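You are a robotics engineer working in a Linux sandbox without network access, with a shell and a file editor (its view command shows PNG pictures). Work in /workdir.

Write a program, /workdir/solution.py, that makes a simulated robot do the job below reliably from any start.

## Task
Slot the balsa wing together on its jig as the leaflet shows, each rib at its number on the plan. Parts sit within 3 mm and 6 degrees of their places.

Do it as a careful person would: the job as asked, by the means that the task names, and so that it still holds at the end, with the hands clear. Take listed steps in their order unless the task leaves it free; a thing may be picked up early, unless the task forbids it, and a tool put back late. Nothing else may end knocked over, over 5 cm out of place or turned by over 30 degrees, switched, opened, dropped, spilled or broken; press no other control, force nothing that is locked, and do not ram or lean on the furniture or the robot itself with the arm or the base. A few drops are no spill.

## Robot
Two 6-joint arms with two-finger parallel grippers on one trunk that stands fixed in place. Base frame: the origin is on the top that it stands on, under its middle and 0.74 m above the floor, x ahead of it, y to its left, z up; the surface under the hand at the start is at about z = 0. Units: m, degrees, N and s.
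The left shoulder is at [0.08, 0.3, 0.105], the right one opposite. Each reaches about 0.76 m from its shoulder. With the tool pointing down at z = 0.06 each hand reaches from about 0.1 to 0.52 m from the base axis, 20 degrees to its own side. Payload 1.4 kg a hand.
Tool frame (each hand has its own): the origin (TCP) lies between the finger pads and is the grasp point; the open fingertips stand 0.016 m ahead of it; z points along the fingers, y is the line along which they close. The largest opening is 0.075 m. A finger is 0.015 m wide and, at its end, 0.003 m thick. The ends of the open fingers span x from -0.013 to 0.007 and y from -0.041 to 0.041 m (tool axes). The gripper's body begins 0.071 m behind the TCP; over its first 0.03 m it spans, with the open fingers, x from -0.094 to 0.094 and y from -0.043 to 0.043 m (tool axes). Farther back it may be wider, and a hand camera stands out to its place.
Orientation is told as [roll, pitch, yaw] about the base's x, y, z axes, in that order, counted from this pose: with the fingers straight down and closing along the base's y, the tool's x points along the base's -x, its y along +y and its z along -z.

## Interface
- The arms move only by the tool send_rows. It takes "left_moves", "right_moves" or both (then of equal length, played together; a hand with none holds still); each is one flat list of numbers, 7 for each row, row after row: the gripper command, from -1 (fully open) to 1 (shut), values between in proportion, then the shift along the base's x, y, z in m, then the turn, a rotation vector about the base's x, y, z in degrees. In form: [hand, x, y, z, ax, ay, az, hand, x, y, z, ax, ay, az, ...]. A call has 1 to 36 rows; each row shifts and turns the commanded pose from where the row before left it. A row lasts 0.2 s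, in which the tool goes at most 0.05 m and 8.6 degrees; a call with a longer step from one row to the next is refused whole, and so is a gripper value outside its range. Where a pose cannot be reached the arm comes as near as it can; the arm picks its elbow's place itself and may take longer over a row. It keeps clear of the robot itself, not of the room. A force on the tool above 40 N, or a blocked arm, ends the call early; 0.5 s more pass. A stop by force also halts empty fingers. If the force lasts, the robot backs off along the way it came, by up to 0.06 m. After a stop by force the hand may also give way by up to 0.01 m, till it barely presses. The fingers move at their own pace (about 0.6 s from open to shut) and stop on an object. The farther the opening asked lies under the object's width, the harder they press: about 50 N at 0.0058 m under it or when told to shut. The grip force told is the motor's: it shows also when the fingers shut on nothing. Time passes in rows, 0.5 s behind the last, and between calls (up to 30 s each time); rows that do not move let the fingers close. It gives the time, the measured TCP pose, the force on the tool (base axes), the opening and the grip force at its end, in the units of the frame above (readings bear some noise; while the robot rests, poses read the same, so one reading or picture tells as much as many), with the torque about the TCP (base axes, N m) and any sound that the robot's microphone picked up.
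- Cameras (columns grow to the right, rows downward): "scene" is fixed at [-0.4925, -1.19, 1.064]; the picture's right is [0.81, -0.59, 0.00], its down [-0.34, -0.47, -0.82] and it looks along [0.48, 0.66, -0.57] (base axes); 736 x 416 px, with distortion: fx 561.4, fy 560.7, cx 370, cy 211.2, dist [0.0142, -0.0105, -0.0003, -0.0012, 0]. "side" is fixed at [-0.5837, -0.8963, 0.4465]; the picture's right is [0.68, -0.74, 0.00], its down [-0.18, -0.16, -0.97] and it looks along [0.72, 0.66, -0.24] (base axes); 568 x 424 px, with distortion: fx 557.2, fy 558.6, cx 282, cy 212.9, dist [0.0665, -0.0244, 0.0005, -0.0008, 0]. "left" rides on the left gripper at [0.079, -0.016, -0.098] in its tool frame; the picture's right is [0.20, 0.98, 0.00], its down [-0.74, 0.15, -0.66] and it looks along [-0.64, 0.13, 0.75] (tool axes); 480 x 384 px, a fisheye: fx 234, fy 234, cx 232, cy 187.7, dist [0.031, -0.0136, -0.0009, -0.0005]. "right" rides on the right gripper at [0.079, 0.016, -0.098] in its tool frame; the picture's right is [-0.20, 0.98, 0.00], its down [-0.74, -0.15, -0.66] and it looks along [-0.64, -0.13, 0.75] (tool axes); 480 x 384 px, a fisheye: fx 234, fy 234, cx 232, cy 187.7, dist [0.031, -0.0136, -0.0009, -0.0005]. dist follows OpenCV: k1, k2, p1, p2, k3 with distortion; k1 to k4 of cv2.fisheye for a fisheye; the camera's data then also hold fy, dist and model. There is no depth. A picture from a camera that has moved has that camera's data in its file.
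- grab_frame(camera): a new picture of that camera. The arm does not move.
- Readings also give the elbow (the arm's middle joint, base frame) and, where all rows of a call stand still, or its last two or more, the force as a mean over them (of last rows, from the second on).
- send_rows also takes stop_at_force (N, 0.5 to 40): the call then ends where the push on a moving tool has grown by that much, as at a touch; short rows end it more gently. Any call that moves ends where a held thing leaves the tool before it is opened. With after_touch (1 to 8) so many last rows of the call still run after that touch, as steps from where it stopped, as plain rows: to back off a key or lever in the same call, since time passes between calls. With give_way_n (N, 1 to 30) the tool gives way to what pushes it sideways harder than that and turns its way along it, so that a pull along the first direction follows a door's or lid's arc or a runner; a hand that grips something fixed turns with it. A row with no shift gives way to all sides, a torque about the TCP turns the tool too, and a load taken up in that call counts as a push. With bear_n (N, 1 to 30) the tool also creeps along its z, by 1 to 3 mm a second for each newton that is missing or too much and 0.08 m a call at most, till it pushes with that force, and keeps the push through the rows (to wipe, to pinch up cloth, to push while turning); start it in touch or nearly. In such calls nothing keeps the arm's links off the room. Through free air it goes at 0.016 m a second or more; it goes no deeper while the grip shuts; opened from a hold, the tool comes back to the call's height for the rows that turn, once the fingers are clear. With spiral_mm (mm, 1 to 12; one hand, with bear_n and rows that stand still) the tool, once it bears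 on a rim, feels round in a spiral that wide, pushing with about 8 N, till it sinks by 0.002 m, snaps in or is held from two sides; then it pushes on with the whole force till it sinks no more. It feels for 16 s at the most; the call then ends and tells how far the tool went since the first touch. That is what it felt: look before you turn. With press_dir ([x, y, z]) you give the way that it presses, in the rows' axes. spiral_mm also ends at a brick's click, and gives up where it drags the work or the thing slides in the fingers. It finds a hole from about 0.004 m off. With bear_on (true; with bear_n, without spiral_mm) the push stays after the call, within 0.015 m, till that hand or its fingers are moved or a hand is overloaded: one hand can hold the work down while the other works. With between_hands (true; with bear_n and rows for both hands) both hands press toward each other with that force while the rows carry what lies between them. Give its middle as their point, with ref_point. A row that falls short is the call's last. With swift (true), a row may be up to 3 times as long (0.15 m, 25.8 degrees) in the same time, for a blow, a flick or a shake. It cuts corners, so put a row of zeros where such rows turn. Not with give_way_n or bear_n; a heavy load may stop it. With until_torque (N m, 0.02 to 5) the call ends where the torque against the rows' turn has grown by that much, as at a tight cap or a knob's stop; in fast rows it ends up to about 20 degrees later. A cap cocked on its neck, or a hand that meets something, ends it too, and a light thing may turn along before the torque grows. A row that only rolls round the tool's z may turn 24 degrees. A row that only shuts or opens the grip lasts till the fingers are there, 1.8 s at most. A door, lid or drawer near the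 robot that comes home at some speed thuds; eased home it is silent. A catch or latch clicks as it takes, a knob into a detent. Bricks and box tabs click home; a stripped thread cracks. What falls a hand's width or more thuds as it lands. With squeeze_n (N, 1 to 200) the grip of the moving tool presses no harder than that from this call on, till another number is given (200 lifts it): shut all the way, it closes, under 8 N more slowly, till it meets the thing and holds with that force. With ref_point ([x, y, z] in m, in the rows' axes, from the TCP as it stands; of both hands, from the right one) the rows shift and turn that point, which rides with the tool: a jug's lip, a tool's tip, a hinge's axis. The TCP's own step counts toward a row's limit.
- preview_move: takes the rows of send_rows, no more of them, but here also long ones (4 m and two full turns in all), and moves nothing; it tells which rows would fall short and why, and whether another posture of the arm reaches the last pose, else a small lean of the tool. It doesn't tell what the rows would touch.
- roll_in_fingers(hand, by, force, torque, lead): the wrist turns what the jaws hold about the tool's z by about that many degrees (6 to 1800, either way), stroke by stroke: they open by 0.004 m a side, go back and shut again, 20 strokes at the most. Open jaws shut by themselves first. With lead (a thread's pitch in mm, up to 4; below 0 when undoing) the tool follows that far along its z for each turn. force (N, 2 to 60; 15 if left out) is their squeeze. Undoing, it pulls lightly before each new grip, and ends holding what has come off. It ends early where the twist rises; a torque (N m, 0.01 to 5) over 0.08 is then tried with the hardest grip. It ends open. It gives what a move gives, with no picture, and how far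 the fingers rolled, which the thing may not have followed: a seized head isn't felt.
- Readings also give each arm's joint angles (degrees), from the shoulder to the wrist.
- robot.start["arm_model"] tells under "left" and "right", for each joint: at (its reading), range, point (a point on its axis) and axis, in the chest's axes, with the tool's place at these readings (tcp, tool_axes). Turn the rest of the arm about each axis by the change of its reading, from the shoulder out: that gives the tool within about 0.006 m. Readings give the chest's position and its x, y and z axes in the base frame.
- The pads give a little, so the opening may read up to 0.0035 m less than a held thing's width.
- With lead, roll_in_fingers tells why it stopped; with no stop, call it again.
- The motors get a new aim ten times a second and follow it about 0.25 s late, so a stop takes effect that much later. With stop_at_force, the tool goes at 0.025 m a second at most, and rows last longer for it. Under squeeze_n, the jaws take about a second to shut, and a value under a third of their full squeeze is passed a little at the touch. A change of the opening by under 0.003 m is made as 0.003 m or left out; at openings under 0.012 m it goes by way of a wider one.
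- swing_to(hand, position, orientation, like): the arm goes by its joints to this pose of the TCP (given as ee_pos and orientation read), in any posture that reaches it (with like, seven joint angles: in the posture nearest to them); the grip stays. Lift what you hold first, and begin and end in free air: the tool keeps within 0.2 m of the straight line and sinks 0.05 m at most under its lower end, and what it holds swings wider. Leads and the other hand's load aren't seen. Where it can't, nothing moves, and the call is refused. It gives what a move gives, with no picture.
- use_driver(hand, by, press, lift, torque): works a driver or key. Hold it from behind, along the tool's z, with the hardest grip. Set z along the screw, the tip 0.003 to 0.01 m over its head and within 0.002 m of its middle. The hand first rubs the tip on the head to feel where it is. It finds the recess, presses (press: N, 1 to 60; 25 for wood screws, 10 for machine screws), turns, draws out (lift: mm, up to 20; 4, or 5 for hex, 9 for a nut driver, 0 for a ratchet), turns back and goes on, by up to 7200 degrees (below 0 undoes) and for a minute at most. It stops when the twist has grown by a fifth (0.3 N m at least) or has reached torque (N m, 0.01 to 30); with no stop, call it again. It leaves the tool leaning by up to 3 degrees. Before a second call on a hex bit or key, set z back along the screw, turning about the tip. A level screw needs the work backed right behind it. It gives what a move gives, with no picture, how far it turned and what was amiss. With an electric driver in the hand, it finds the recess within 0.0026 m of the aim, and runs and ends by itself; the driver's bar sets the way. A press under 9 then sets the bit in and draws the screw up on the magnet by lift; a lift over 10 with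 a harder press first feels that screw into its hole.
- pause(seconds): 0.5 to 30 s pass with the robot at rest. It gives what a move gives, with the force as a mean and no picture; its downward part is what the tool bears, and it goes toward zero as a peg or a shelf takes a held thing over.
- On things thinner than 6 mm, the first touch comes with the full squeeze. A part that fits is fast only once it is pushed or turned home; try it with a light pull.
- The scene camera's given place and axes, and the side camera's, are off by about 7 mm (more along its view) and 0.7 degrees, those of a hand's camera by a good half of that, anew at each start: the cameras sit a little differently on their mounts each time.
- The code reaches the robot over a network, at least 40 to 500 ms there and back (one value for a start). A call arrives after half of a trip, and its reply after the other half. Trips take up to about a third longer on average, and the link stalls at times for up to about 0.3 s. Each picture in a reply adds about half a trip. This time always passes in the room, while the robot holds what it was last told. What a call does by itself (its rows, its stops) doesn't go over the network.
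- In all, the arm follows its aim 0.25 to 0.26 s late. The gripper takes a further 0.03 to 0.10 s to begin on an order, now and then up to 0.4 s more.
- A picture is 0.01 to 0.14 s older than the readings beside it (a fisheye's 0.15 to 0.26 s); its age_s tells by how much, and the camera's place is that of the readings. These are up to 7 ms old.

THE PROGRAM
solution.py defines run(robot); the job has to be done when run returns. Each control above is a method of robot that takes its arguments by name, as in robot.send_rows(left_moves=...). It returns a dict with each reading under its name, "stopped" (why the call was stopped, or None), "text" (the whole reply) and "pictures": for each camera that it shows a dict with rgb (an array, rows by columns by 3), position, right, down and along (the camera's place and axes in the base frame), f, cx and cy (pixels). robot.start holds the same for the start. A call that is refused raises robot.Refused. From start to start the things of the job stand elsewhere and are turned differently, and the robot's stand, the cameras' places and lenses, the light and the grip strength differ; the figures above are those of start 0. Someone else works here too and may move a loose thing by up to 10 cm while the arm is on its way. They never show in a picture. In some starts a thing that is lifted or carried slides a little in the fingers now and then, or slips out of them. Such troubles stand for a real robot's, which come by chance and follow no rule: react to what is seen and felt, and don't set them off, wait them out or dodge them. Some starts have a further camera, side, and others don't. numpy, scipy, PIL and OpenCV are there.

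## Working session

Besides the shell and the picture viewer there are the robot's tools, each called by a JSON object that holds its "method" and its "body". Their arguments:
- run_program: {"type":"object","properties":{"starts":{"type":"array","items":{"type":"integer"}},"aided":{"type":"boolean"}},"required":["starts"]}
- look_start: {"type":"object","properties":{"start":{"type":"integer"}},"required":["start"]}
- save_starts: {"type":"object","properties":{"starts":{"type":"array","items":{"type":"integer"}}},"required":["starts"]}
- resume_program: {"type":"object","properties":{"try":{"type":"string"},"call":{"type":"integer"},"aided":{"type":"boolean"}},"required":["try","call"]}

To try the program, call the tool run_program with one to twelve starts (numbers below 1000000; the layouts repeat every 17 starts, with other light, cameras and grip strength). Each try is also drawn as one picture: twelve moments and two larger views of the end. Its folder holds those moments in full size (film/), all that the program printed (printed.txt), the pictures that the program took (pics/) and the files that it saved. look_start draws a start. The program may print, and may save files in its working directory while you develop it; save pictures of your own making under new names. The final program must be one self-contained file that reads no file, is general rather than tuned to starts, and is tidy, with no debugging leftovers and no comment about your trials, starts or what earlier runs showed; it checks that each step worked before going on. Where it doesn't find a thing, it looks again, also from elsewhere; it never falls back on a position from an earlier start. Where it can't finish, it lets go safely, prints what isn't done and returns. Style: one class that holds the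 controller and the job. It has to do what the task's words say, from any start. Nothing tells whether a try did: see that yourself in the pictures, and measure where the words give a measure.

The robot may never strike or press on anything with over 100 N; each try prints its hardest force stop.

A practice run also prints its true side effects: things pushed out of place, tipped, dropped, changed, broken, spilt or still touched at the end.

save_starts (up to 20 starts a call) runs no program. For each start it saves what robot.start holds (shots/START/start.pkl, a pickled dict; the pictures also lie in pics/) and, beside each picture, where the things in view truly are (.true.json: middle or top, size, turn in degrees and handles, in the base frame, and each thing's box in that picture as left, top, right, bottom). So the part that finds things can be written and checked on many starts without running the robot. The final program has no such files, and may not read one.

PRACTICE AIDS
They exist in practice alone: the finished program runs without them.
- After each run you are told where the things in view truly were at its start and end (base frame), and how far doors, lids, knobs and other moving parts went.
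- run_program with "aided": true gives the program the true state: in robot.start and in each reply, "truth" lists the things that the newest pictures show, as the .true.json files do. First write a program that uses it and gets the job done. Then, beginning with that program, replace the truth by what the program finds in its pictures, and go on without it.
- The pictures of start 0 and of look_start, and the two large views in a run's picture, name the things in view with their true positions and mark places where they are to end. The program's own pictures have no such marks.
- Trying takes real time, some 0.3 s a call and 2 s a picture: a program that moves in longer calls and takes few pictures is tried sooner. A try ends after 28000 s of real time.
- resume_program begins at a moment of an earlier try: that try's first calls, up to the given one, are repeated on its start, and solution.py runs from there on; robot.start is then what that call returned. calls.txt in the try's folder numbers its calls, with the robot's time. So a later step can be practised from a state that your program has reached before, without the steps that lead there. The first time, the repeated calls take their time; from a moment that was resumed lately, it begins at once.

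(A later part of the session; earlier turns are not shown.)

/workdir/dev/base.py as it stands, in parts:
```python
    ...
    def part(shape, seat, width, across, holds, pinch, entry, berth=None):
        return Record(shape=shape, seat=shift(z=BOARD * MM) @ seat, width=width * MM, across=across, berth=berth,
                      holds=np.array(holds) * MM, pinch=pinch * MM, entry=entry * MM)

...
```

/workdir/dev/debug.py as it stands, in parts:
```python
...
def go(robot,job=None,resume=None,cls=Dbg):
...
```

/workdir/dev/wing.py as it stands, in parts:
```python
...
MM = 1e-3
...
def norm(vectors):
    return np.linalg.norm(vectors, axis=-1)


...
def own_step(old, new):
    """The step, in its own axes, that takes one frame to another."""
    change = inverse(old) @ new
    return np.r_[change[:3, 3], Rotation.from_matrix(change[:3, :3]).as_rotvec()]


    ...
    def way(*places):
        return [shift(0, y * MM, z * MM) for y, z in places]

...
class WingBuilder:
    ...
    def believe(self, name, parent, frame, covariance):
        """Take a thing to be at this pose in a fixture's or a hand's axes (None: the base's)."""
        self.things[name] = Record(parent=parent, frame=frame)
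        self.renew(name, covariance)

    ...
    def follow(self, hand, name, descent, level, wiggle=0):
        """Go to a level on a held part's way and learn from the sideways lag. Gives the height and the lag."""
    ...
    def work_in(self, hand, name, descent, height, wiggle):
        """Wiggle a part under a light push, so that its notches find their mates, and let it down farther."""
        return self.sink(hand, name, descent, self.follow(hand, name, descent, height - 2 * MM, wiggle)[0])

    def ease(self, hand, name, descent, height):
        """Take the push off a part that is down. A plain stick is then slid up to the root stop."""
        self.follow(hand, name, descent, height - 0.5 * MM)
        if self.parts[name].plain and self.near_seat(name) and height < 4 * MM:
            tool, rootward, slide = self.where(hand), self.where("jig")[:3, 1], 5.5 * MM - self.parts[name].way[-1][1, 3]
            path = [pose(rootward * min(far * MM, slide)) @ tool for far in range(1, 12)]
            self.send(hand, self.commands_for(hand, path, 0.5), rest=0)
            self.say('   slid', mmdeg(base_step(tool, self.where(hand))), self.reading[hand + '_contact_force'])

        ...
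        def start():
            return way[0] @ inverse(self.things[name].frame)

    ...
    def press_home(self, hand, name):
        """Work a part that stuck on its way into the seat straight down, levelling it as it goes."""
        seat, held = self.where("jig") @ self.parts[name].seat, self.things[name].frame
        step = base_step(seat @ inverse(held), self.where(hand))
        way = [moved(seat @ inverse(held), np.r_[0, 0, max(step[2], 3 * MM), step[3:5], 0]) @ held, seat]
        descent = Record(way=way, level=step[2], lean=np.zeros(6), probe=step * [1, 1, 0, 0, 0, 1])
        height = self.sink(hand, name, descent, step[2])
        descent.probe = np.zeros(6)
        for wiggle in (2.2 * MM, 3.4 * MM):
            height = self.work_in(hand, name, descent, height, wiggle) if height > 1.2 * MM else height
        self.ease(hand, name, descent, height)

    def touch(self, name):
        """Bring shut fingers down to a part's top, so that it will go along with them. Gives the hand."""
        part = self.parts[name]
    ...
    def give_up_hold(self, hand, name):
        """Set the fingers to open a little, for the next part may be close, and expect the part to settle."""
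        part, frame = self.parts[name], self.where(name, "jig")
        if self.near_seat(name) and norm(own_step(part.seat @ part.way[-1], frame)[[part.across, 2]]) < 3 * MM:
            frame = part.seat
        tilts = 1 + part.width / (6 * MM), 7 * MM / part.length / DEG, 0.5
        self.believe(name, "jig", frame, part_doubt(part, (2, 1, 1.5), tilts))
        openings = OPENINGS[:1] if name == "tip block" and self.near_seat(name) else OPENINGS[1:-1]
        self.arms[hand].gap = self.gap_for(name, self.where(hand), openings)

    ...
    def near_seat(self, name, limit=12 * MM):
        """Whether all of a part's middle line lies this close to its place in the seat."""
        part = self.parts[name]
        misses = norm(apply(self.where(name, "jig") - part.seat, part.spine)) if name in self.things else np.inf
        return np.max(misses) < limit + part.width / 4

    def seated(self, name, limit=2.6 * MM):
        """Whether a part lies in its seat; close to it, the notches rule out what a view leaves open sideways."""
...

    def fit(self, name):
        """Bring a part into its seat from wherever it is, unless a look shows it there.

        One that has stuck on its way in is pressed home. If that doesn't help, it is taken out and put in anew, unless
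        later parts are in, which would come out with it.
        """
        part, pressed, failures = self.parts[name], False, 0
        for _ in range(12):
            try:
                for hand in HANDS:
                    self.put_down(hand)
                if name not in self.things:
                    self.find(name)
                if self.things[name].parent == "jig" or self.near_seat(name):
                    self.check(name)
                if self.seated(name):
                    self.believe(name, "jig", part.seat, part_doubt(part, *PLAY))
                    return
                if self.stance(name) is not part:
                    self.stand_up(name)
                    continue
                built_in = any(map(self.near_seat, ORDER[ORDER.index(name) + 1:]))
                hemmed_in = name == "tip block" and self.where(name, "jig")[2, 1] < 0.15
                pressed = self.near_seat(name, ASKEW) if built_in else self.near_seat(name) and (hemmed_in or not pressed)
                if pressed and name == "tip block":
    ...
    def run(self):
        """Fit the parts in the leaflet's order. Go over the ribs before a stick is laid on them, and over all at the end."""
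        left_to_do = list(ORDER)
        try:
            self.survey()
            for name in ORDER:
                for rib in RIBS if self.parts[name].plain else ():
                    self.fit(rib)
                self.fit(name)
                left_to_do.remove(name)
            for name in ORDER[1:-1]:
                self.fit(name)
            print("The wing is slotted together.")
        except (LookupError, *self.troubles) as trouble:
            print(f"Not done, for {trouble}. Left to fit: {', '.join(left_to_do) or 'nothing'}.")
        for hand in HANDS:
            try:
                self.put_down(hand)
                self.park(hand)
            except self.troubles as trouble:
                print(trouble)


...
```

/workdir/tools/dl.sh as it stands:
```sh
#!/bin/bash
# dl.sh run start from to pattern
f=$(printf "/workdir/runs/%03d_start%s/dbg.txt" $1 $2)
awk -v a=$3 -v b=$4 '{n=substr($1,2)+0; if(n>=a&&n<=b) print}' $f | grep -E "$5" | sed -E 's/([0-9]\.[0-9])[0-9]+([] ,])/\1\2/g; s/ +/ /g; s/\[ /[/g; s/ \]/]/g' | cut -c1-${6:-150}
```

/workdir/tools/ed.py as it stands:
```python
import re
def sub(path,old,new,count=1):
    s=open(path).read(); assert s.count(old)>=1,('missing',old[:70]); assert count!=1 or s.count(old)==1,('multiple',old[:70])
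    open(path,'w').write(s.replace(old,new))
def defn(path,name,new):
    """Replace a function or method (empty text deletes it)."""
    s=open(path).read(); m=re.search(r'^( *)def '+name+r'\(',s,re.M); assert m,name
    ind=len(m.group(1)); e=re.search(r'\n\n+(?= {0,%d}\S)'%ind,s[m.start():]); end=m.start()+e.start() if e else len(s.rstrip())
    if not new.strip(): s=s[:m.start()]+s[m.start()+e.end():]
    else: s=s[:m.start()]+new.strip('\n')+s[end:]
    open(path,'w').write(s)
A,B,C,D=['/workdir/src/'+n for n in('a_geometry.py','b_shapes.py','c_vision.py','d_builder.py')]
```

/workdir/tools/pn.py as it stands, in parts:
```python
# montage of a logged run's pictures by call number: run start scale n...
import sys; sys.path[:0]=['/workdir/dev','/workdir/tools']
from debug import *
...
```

```bash
cd /workdir && cp -r src src_042 && cat > /tmp/e4.py <<'E'
import sys; sys.path.insert(0,'/workdir/tools')
from ed import *
sub(D,"for far in range(1, 12)]","for far in range(1, 19)]")
sub(D,'''        """Work a part that stuck on its way into the seat straight down, levelling it as it goes."""
''','''        """Work a part that is on its way into the seat straight down, levelling it as it goes.

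        The tip block is then drawn up to its stop, which makes room for the dowel's end.
        """
''')
sub(D,'''            height = self.work_in(hand, name, descent, height, wiggle) if height > 1.2 * MM else height
''','''            height = self.work_in(hand, name, descent, height, wiggle) if height > 1.2 * MM else height
        if name == "tip block":
            descent.probe[:3] = -2.5 * MM * seat[:3, 1]
            self.follow(hand, name, descent, height - 1.5 * MM)
''')
sub(D,'''        if self.near_seat(name) and norm(own_step(part.seat @ part.way[-1], frame)[[part.across, 2]]) < 3 * MM:
            frame = part.seat
''','''        misses = [norm(own_step(end, frame)[[part.across, 2]]) for end in (part.seat, part.seat @ part.way[-1])]
        if self.near_seat(name) and min(misses) < 3 * MM:
            frame = part.seat
''')
sub(D,"    def fit(self, name):","    def fit(self, name, press=False):")
sub(D,'''from wherever it is, unless a look shows it there.
''','''from wherever it is, unless a look shows it there and it needs no press.
''')
sub(D,'''                if self.seated(name):
                    self.believe(name, "jig", part.seat''','''                if self.seated(name) and (pressed or not press):
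                    self.believe(name, "jig", part.seat''')
sub(D,'''                self.fit(name)
                left_to_do.remove''','''                self.fit(name, press=name == "tip block")
                left_to_do.remove''')
E
python /tmp/e4.py && ./mk; for s in 608 616 612 617 622; do echo $s $(grep -m1 'state tip block \[-\?[0-9]\.\|state tip block \[ [0-9]\.' runs/042_start$s/dbg.txt | cut -c1-160); done; cat > dev/stub_tip.py <<'E'
import sys; sys.path.insert(0,'/workdir/dev')
from debug import *
def job(b):
    b.fit('tip block',press=True); b.fit('rib 9'); b.fit('dowel'); b.fit('top spar')
def run(robot): go(robot,job,resume=(42,START,CALL))
E
```

```text
608 [667] state tip block [ 0.05 1.02 0.14 0.27 -0.45 -1.21] 1.8 2.8 truth (array([-0.25, 1.1 , 0. ]), -92.0, 0, [0.012, 0.028])
616 [562] state tip block [ 0.51 -0.01 -0.51 -0.91 -0.49 -0.79] 1.4 2.0 truth (array([0.75, 0.1 , 0. ]), -91.0, 0, [0.012, 0.028])
612 [591] state tip block [ 0.02 -0.85 -0.09 -1.19 0.07 0.51] 1.2 1.4 truth (array([0.75, 0.1 , 0. ]), -89.0, 0, [0.012, 0.028])
617 [547] state tip block [ 0.6 -1.27 -0.05 -1.13 0.35 0.93] 1.9 2.7 truth (array([0.75, 0.1 , 0. ]), -89.0, 0, [0.012, 0.028])
622 [591] state tip block [ 0.47 -0.35 -0.12 -1. 0.15 0.41] 0.9 1.2 truth (array([0.75, 1.1 , 0. ]), -89.0, 0, [0.012, 0.028])
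```

```bash
cd /workdir && cat > solution.py <<'E'
import sys; sys.path.insert(0,'/workdir/dev')
from debug import *
def job(b):
    b.fit('tip block',press=True); b.fit('rib 9'); b.fit('dowel'); b.fit('top spar'); b.fit('tip block')
def run(robot):
    t=robot.start['time_s']
    st,n=min(((608,666),(617,546),(616,561),(612,590)),key=lambda c:abs(float(open(f'/workdir/runs/042_start{c[0]}/calls.txt').read().splitlines()[c[1]-1].split()[1])-t))
    go(robot,job,resume=(42,st,n))
E
```

```text
(no output)
```

{"method": "resume_program", "body": {"try": "042_start608", "call": 666, "aided": true}}

```text
start 608: the program ran to its end; ended at 1897 s after 200 calls; force stops 0; side effects: none; picture: runs/043_start608/film.png
truly, at the start (base frame, m): number one rib middle [0.388, -0.229, 0.018], turned 180.0 degrees; number two rib middle [0.289, -0.226, 0.018], turned -180.0 degrees; number three rib middle [0.454, -0.224, 0.018], turned 180.0 degrees; number four rib middle [0.223, -0.222, 0.018], turned -180.0 degrees; number five rib middle [0.355, -0.22, 0.018], turned -180.0 degrees; number six rib middle [0.487, -0.217, 0.018], turned -180.0 degrees; number seven rib middle [0.256, -0.215, 0.018], turned -180.0 degrees; number eight rib middle [0.421, -0.213, 0.018], turned -180.0 degrees; number nine rib middle [0.322, -0.211, 0.018], turned -180.0 degrees; main spar middle [0.327, 0.186, 0.019], turned -159.0 degrees; rear spar middle [0.381, 0.354, 0.018], turned 0.0 degrees; trailing edge strip middle [0.38, 0.472, 0.016], turned 6.0 degrees; leading edge dowel middle [0.383, 0.386, 0.016], turned 0.0 degrees; top spar middle [0.383, 0.42, 0.016], turned 0.0 degrees; wing tip block middle [0.458, 0.028, 0.008], turned -171.0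 degrees; black gear middle [0.343, -0.41, 0.019], turned -90.0 degrees
truly, at the end (base frame, m): number one rib middle [0.305, 0.25, 0.024], turned -90.0 degrees; number two rib middle [0.303, 0.21, 0.024], turned -90.0 degrees; number three rib middle [0.301, 0.17, 0.024], turned -90.0 degrees; number four rib middle [0.298, 0.13, 0.024], turned -90.0 degrees; number five rib middle [0.296, 0.09, 0.024], turned -90.0 degrees; number six rib middle [0.294, 0.05, 0.024], turned -90.0 degrees; number seven rib middle [0.291, 0.01, 0.024], turned -90.0 degrees; number eight rib middle [0.289, -0.03, 0.024], turned -90.0 degrees; number nine rib middle [0.287, -0.07, 0.024], turned -90.0 degrees; main spar middle [0.271, 0.087, 0.019], turned -90.0 degrees; rear spar middle [0.317, 0.087, 0.018], turned -90.0 degrees; trailing edge strip middle [0.365, 0.093, 0.016], turned -90.0 degrees; leading edge dowel middle [0.24, 0.094, 0.019], turned -90.0 degrees; top spar middle [0.272, 0.093, 0.033], turned -90.0 degrees; wing tip block middle [0.295, -0.088, 0.02], turned -90.0 degrees; ball bearing middle [0.233, -0.41, 0.017], turned -90.0 degrees
the rib 9 isn't where it was
calls 866 sim 1896.4 cpu 66 wall 526
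```

{"method": "resume_program", "body": {"try": "042_start617", "call": 546, "aided": true}}

```text
start 617: the program ran to its end; ended at 1485 s after 131 calls; force stops 0; side effects: none; picture: runs/044_start617/film.png
truly, at the start (base frame, m): number one rib middle [0.388, -0.329, 0.018], turned 180.0 degrees; number two rib middle [0.289, -0.326, 0.018], turned -180.0 degrees; number three rib middle [0.454, -0.324, 0.018], turned 180.0 degrees; number four rib middle [0.223, -0.322, 0.018], turned -180.0 degrees; number five rib middle [0.355, -0.32, 0.018], turned -180.0 degrees; number six rib middle [0.487, -0.317, 0.018], turned -180.0 degrees; number seven rib middle [0.256, -0.315, 0.018], turned -180.0 degrees; number eight rib middle [0.421, -0.313, 0.018], turned -180.0 degrees; number nine rib middle [0.322, -0.311, 0.018], turned -180.0 degrees; main spar middle [0.201, 0.088, 0.018], turned -35.0 degrees; rear spar middle [0.383, 0.239, 0.018], turned 1.0 degrees; trailing edge strip middle [0.38, 0.372, 0.016], turned 6.0 degrees; leading edge dowel middle [0.383, 0.286, 0.016], turned 0.0 degrees; top spar middle [0.383, 0.32, 0.016], turned 0.0 degrees; wing tip block middle [0.456, -0.147, 0.008], turned -14.0 degrees; black gear middle [0.343, -0.51, 0.019], turned -90.0 degrees
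truly, at the end (base frame, m): number one rib middle [0.305, 0.15, 0.024], turned -90.0 degrees; number two rib middle [0.303, 0.11, 0.024], turned -90.0 degrees; number three rib middle [0.3, 0.07, 0.024], turned -90.0 degrees; number four rib middle [0.298, 0.03, 0.024], turned -90.0 degrees; number five rib middle [0.296, -0.01, 0.024], turned -90.0 degrees; number six rib middle [0.294, -0.05, 0.024], turned -90.0 degrees; number seven rib middle [0.291, -0.09, 0.024], turned -90.0 degrees; number eight rib middle [0.289, -0.13, 0.024], turned -90.0 degrees; number nine rib middle [0.287, -0.17, 0.024], turned -90.0 degrees; main spar middle [0.271, -0.013, 0.019], turned -90.0 degrees; rear spar middle [0.317, -0.013, 0.018], turned -90.0 degrees; trailing edge strip middle [0.365, -0.007, 0.016], turned -90.0 degrees; leading edge dowel middle [0.24, -0.006, 0.019], turned -90.0 degrees; top spar middle [0.271, -0.007, 0.033], turned -90.0 degrees; wing tip block middle [0.295, -0.189, 0.02], turned -90.0 degrees; ball bearing middle [0.233, -0.51, 0.017], turned -90.0 degrees
calls 677 sim 1484.7 cpu 13 wall 252
```

```bash
cd /workdir; for r in "43 608" "44 617"; do echo == $r; tools/dl.sh $r 0 26 "down|steer" 110;  tools/dl.sh $r 0 400 "lowered|state|TROU|slid" 140 | grep -v "\-16.3\|-3.3\]" | uniq; done
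```

```text
== 43 608
== 44 617
```

```bash
cd /workdir; cp solution.py dev/stub_tip.py; cp final_042.py solution.py; echo == 608; tools/dl.sh 43 608 666 692 "down|steer" 110;  tools/dl.sh 43 608 666 1400 "lowered|state|TROU|slid|shows (rib|tip)|plan" 140 | grep -v "\-16.3\|-3.3\]" | uniq | head -50; echo == 617; tools/dl.sh 44 617 546 572 "down|steer" 110;  tools/dl.sh 44 617 0 1400 "lowered|state|TROU|slid" 140 | grep -v "\-16.3\|-3.3\]" | uniq
```

```text
== 608
[674] steer [2.2 1.0 0.6 0.3 -0.2 0.4] aim [0.0 -0.0 0.0 0. 0. -0.1] trim [-4.2 -3.1 5.2 -0.0 0.5 -0.2] -0.5
[677] steer [-0.8 -1.3 -1.3 -0.3 0.0 0.0] aim [0.0 -0.0 -0.0 0. 0. -0.0] trim [-3.8 -2.4 5.9 0.0 0.5 -0.2] -0.
[680] steer [0.2 0.1 -0.4 -0.0 0.0 0.0] aim [0.0 0.0 0.1 0. 0. 0.1] trim [-3.7 -2.4 6.2 0.1 0.4 -0.3] -1.0
[681] down 4.3 [-0.3 1.0 5.7 0.0 0.0 -1.5] lean [0.3 -0.0 -0.0] 4.8
[682] down 2.5 [0.3 0.3 5.4 -0.0 0.2 -1.7] lean [0.2 0.1 0.] 9.8
[683] down 0.7 [-0.4 1.0 5. 0.1 0.4 -1.6] lean [0.6 0.0 0.0] 9.1
[684] down 3.0 [-0.3 0.4 5.6 0.4 -0.0 -0.6] lean [0.7 -0.1 0.3] W 4.3
[685] down 2.3 [-0.7 0.8 5.2 0.2 0.2 -0.1] lean [1.1 -0.5 0.4] 7.9
[686] down 0.5 [-0.2 0.1 4.8 0.4 0.4 -0.1] lean [1.3 -0.5 0.5] 11.6
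[687] down 2.8 [-0.5 0.5 5.3 0.5 0.4 -0.5] lean [1.6 -0.8 0.6] W 7.8
[688] down 2.0 [-0.5 0.4 5.1 0.4 0.6 0.2] lean [1.8 -1.0 0.4] 5.4
[689] down 0.3 [-0.6 0.1 4.8 0.6 0.5 0.2] lean [2.1 -1.0 0.3] 11.5
[690] down 3.4 [0.6 -0.8 5.6 1.0 0.8 -0.0] lean [1.8 -1.9 0.4] 3.7
[691] down 4.4 [0.5 -0.9 5.5 1.1 0.6 -0.0] lean [1.5 -2.5 0.4] 2.4
[668] shows tip block 68 63 85 0 5943
[668] state tip block [0.1 1.0 0.2 0.3 -0.6 -1.1] 1.9 3.0 truth (array([-0.2, 1.1 , 0.]), -92.0, 0, [0.0, 0.0])
[670] shows tip block 62 62 115 0 5284
[670] state tip block [-0.0 1.2 0.0 -0.0 -0. -1.5] 2.2 2.0 truth (array([-0.2, 1.1 , 0.]), -92.0, 0, [0.0, 0.0])
[674] shows tip block 47 48 99 0 4609
[677] shows tip block 51 52 78 0 4427
[680] shows tip block 44 45 99 0 4446
[697] shows tip block 47 47 102 1 5258
[697] state tip block [0.5 0.1 -0.2 0.0 0.6 -0.3] 1.5 2.0 truth (array([0.7, 0.1 , 0.]), -91.0, 0, [0.0, 0.0])
[699] shows tip block 51 50 88 0 4809
[699] state tip block [0.4 -0.3 -0.2 -0.3 0.0 -0.7] 1.7 1.1 truth (array([0.7, 0.1 , 0.]), -91.0, 0, [0.0, 0.0])
[701] shows rib 9 4 4 60 74 948
[701] shows rib 9 5 5 61 75 955
[701] shows rib 9 52 52 121 0 2191
[701] state rib 9 [9.5 1.3 14.6 -3.1 5.3 1.2] 21.0 21.2 truth (array([10.5, 1.5, 14.]), -88.0, 7, [0.0, 0.0])
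[703] shows rib 9 17 26 122 0 2008
[703] shows rib 9 18 26 122 0 2008
[703] shows rib 9 17 17 121 0 2009
[703] state rib 9 [9.5 1.3 14.6 -3.1 5.3 1.2] 21.0 21.0 truth (array([10.5, 1.5, 14.]), -88.0, 7, [0.0, 0.0])
[703] plan rib 9 right grip 21 fetch [0 0] 1.4 direct 1.4 None
[707] shows rib 9 25 29 89 7 1059
[710] shows rib 9 22 26 97 7 1262
[710] shows rib 9 21 26 96 6 1264
[710] shows rib 9 21 21 97 4 1266
[710] TROUBLE the rib 9 isn't where it was
[734] state rib 9 [9.4 0.4 15.9 -3.2 6.2 1.8] 22.6 22.6 truth (array([10.5, 1.5, 14.]), -88.0, 7, [0.0, 0.0])
[734] plan rib 9 right grip 21 fetch [0 0] 1.4 direct 1.4 None
[738] shows rib 9 35 37 82 0 930
[741] shows rib 9 27 27 100 0 1221
[761] shows rib 9 61 63 64 0 949
[761] state rib 9 [0.7 -0.9 2.9 2.0 -1.0 -0.4] 4.7 2.2 truth (array([0.5, 0.5, 0.]), -90.0, 2, [0.0, 0.0])
[763] shows rib 9 7 37 117 4 1836
[763] shows rib 9 7 37 116 4 1838
[763] shows rib 9 26 26 116 4 1839
[763] state rib 9 [0.7 -0.9 2.9 2.0 -1.0 -0.4] 4.7 4.4 truth (array([0.5, 0.5, 0.]), -90.0, 2, [0.0, 0.0])
[763] plan rib 9 left grip 21 fetch [0 0] 1.6 direct 1.6 None
[768] shows rib 9 54 56 53 0 644
[771] shows rib 9 50 51 66 0 1051
[774] shows rib 9 54 53 64 0 1033
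[777] shows rib 9 55 55 64 0 1033
[780] shows rib 9 56 54 63 0 1002
[791] shows rib 9 27 33 104 0 1692
[791] state rib 9 [0. 0. 0. 0. 0. 0.] 0.0 0.0 truth (array([0.5, 0.5, 0.]), -89.0, 0, [0.0, 0.0])
[791] plan dowel left grip 4 fetch [0 0] 0.0 direct 0.0 None
[818] lowered -1.6 probe [0. 0. 0.] part [-0.0 -1.4 -1.9 -1.2 0.0 -0.3] in hand [-0.1 -0.0 -0.2 -0.0 -0.0 -0.0]
[820] slid [1.5 0.1 0.6 -1.3 -0.0 0.3] [1.3, -4.5, 0.0]
[826] state dowel [0.0 -0.3 0.6 0.7 -0.3 0.4] 3.2 2.3 truth (array([1.2, 1.5 , -0.3]), -90.0, 0, [0.0, 0.0])
[828] state dowel [0.2 0.3 0.4 0.6 -0.4 0.2] 2.5 2.2 truth (array([1.2, 1.5 , -0.3]), -90.0, 0, [0.0, 0.0])
[828] plan top spar left grip 4 fetch [0 0] 0.0 direct 0.0 None
[854] lowered -0.8 probe [0. 0. 0.] part [0.0 0.3 -0.6 0.3 0.1 -0.1] in hand [-0.1 -0.0 -0.1 -0.1 0.2 0.0]
== 617
[554] steer [2.2 1.1 -1.0 -0.0 -0.0 0.1] aim [0.1 0.1 0.1 0. 0. 0.0] trim [-0.2 3.1 1.8 0.5 -0.0 0.1] -0.4
[557] steer [0.8 0.4 0.6 -0.0 -0.2 0.0] aim [-0.1 0.0 0.0 0. 0. -0.0] trim [-0.3 2.3 1.2 0.5 0.1 -0.0] 0.4
[558] down 5.4 [0.9 -0.1 6.0 -0.1 0.1 1.3] lean [0.4 0.1 0.] 5.0
[559] down 2.8 [0.7 -0.2 5.2 -0.1 0.1 1.2] lean [0.9 0.3 0.0] 9.1
[560] down 0.5 [0.5 -0.0 4.8 -0.0 0.4 1.3] lean [1.5 0.4 0.0] 16.0
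[561] down 2.8 [0.0 -0.1 5.4 0.1 -0.1 -0.4] lean [1.5 0.5 0.2] W 10.8
[562] down 2.2 [0.0 0.4 5.3 -0.1 0.1 -0.0] lean [1.4 0.3 0.3] 10.6
[563] down 0.6 [0.1 0.0 5.0 -0.0 0.2 -0.0] lean [1.4 0.2 0.3] 13.3
[564] down 3.1 [-0.3 0.3 5.2 0.2 0.2 -0.6] lean [1.6 0.1 0.6] W 8.0
[565] down 1.9 [-0.4 0.3 5.1 0.2 0.4 0.0] lean [1.8 -0.0 0.5] 13.0
[566] down 0.4 [-0.5 0.5 5.0 0.1 0.7 0.2] lean [2.1 -0.3 0.4] 14.3
[567] down 3.5 [-0.3 -0.3 5.6 0.6 0.4 0.1] lean [2.3 -1.3 0.3] 4.6
[568] down 4.5 [-0.2 -0.6 5.9 0.8 0.5 0.0] lean [2.4 -2.3 0.3] 1.5
[548] state tip block [0.7 -1.2 0.0 -1.2 0.0 1.1] 2.1 2.7 truth (array([0.7, 0.1 , 0.]), -89.0, 0, [0.0, 0.0])
[550] state tip block [0.7 -0.9 -0.0 -0.4 0.0 1.2] 1.8 1.8 truth (array([0.7, 0.1 , 0.]), -89.0, 0, [0.0, 0.0])
[574] state tip block [0.8 -0.8 -0.1 -0.7 0.0 0.1] 1.2 1.8 truth (array([0.7, 0.1 , 0.]), -90.0, 0, [0.0, 0.0])
[576] state rib 9 [1.9 0.2 15.8 -4.2 7.1 1.5] 20.9 19.7 truth (array([3.5, 1.5, 14.]), -88.0, 8, [0.0, 0.0])
[578] state rib 9 [1.9 -0.0 15.8 -4.5 6.9 1.4] 20.8 21.8 truth (array([3.5, 1.5, 14.]), -88.0, 8, [0.0, 0.0])
[605] state rib 9 [0.5 0.5 0.6 0.6 0.1 0.0] 1.1 1.5 truth (array([0.5, 0.5, 0.]), -90.0, 0, [0.0, 0.0])
[635] lowered -1.7 probe [0. 0. 0.] part [0.1 -1.0 -2.0 -1.3 0.2 0.0] in hand [-0.0 -0.0 -0.1 -0.1 0.0 -0.1]
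[637] slid [0.1 -0.0 0.0 -1.2 0.0 0.0] [1.7, -6.0, 3.4]
[643] state dowel [0.3 -1.6 -0.3 0.6 -0.4 0.4] 3.3 0.7 truth (array([0.2, 1.5 , -0.3]), -90.0, 0, [0.0, 0.0])
[667] lowered -0.2 probe [0. 0. 0.] part [-0.5 0.9 -0.0 0.3 0.1 -0.0] in hand [-0.2 0. -0.2 0.0 0.8 0.0]
[669] slid [0.2 5.7 0.2 -1.1 -0.1 -0.0] [0.3, -2.8, 3.9]
[675] state top spar [0.7 -0.1 -0.2 0.1 -2.9 0.] 1.1 1.1 truth (array([0. , 0.5, 0.7]), -90.0, 0, [0.0, 0.0])
[677] state tip block [0.2 -0.6 0.0 -0.7 0. 0.0] 0.8 0.5 truth (array([-0.2, 0.1 , 0.]), -90.0, 0, [0.0, 0.0])
```

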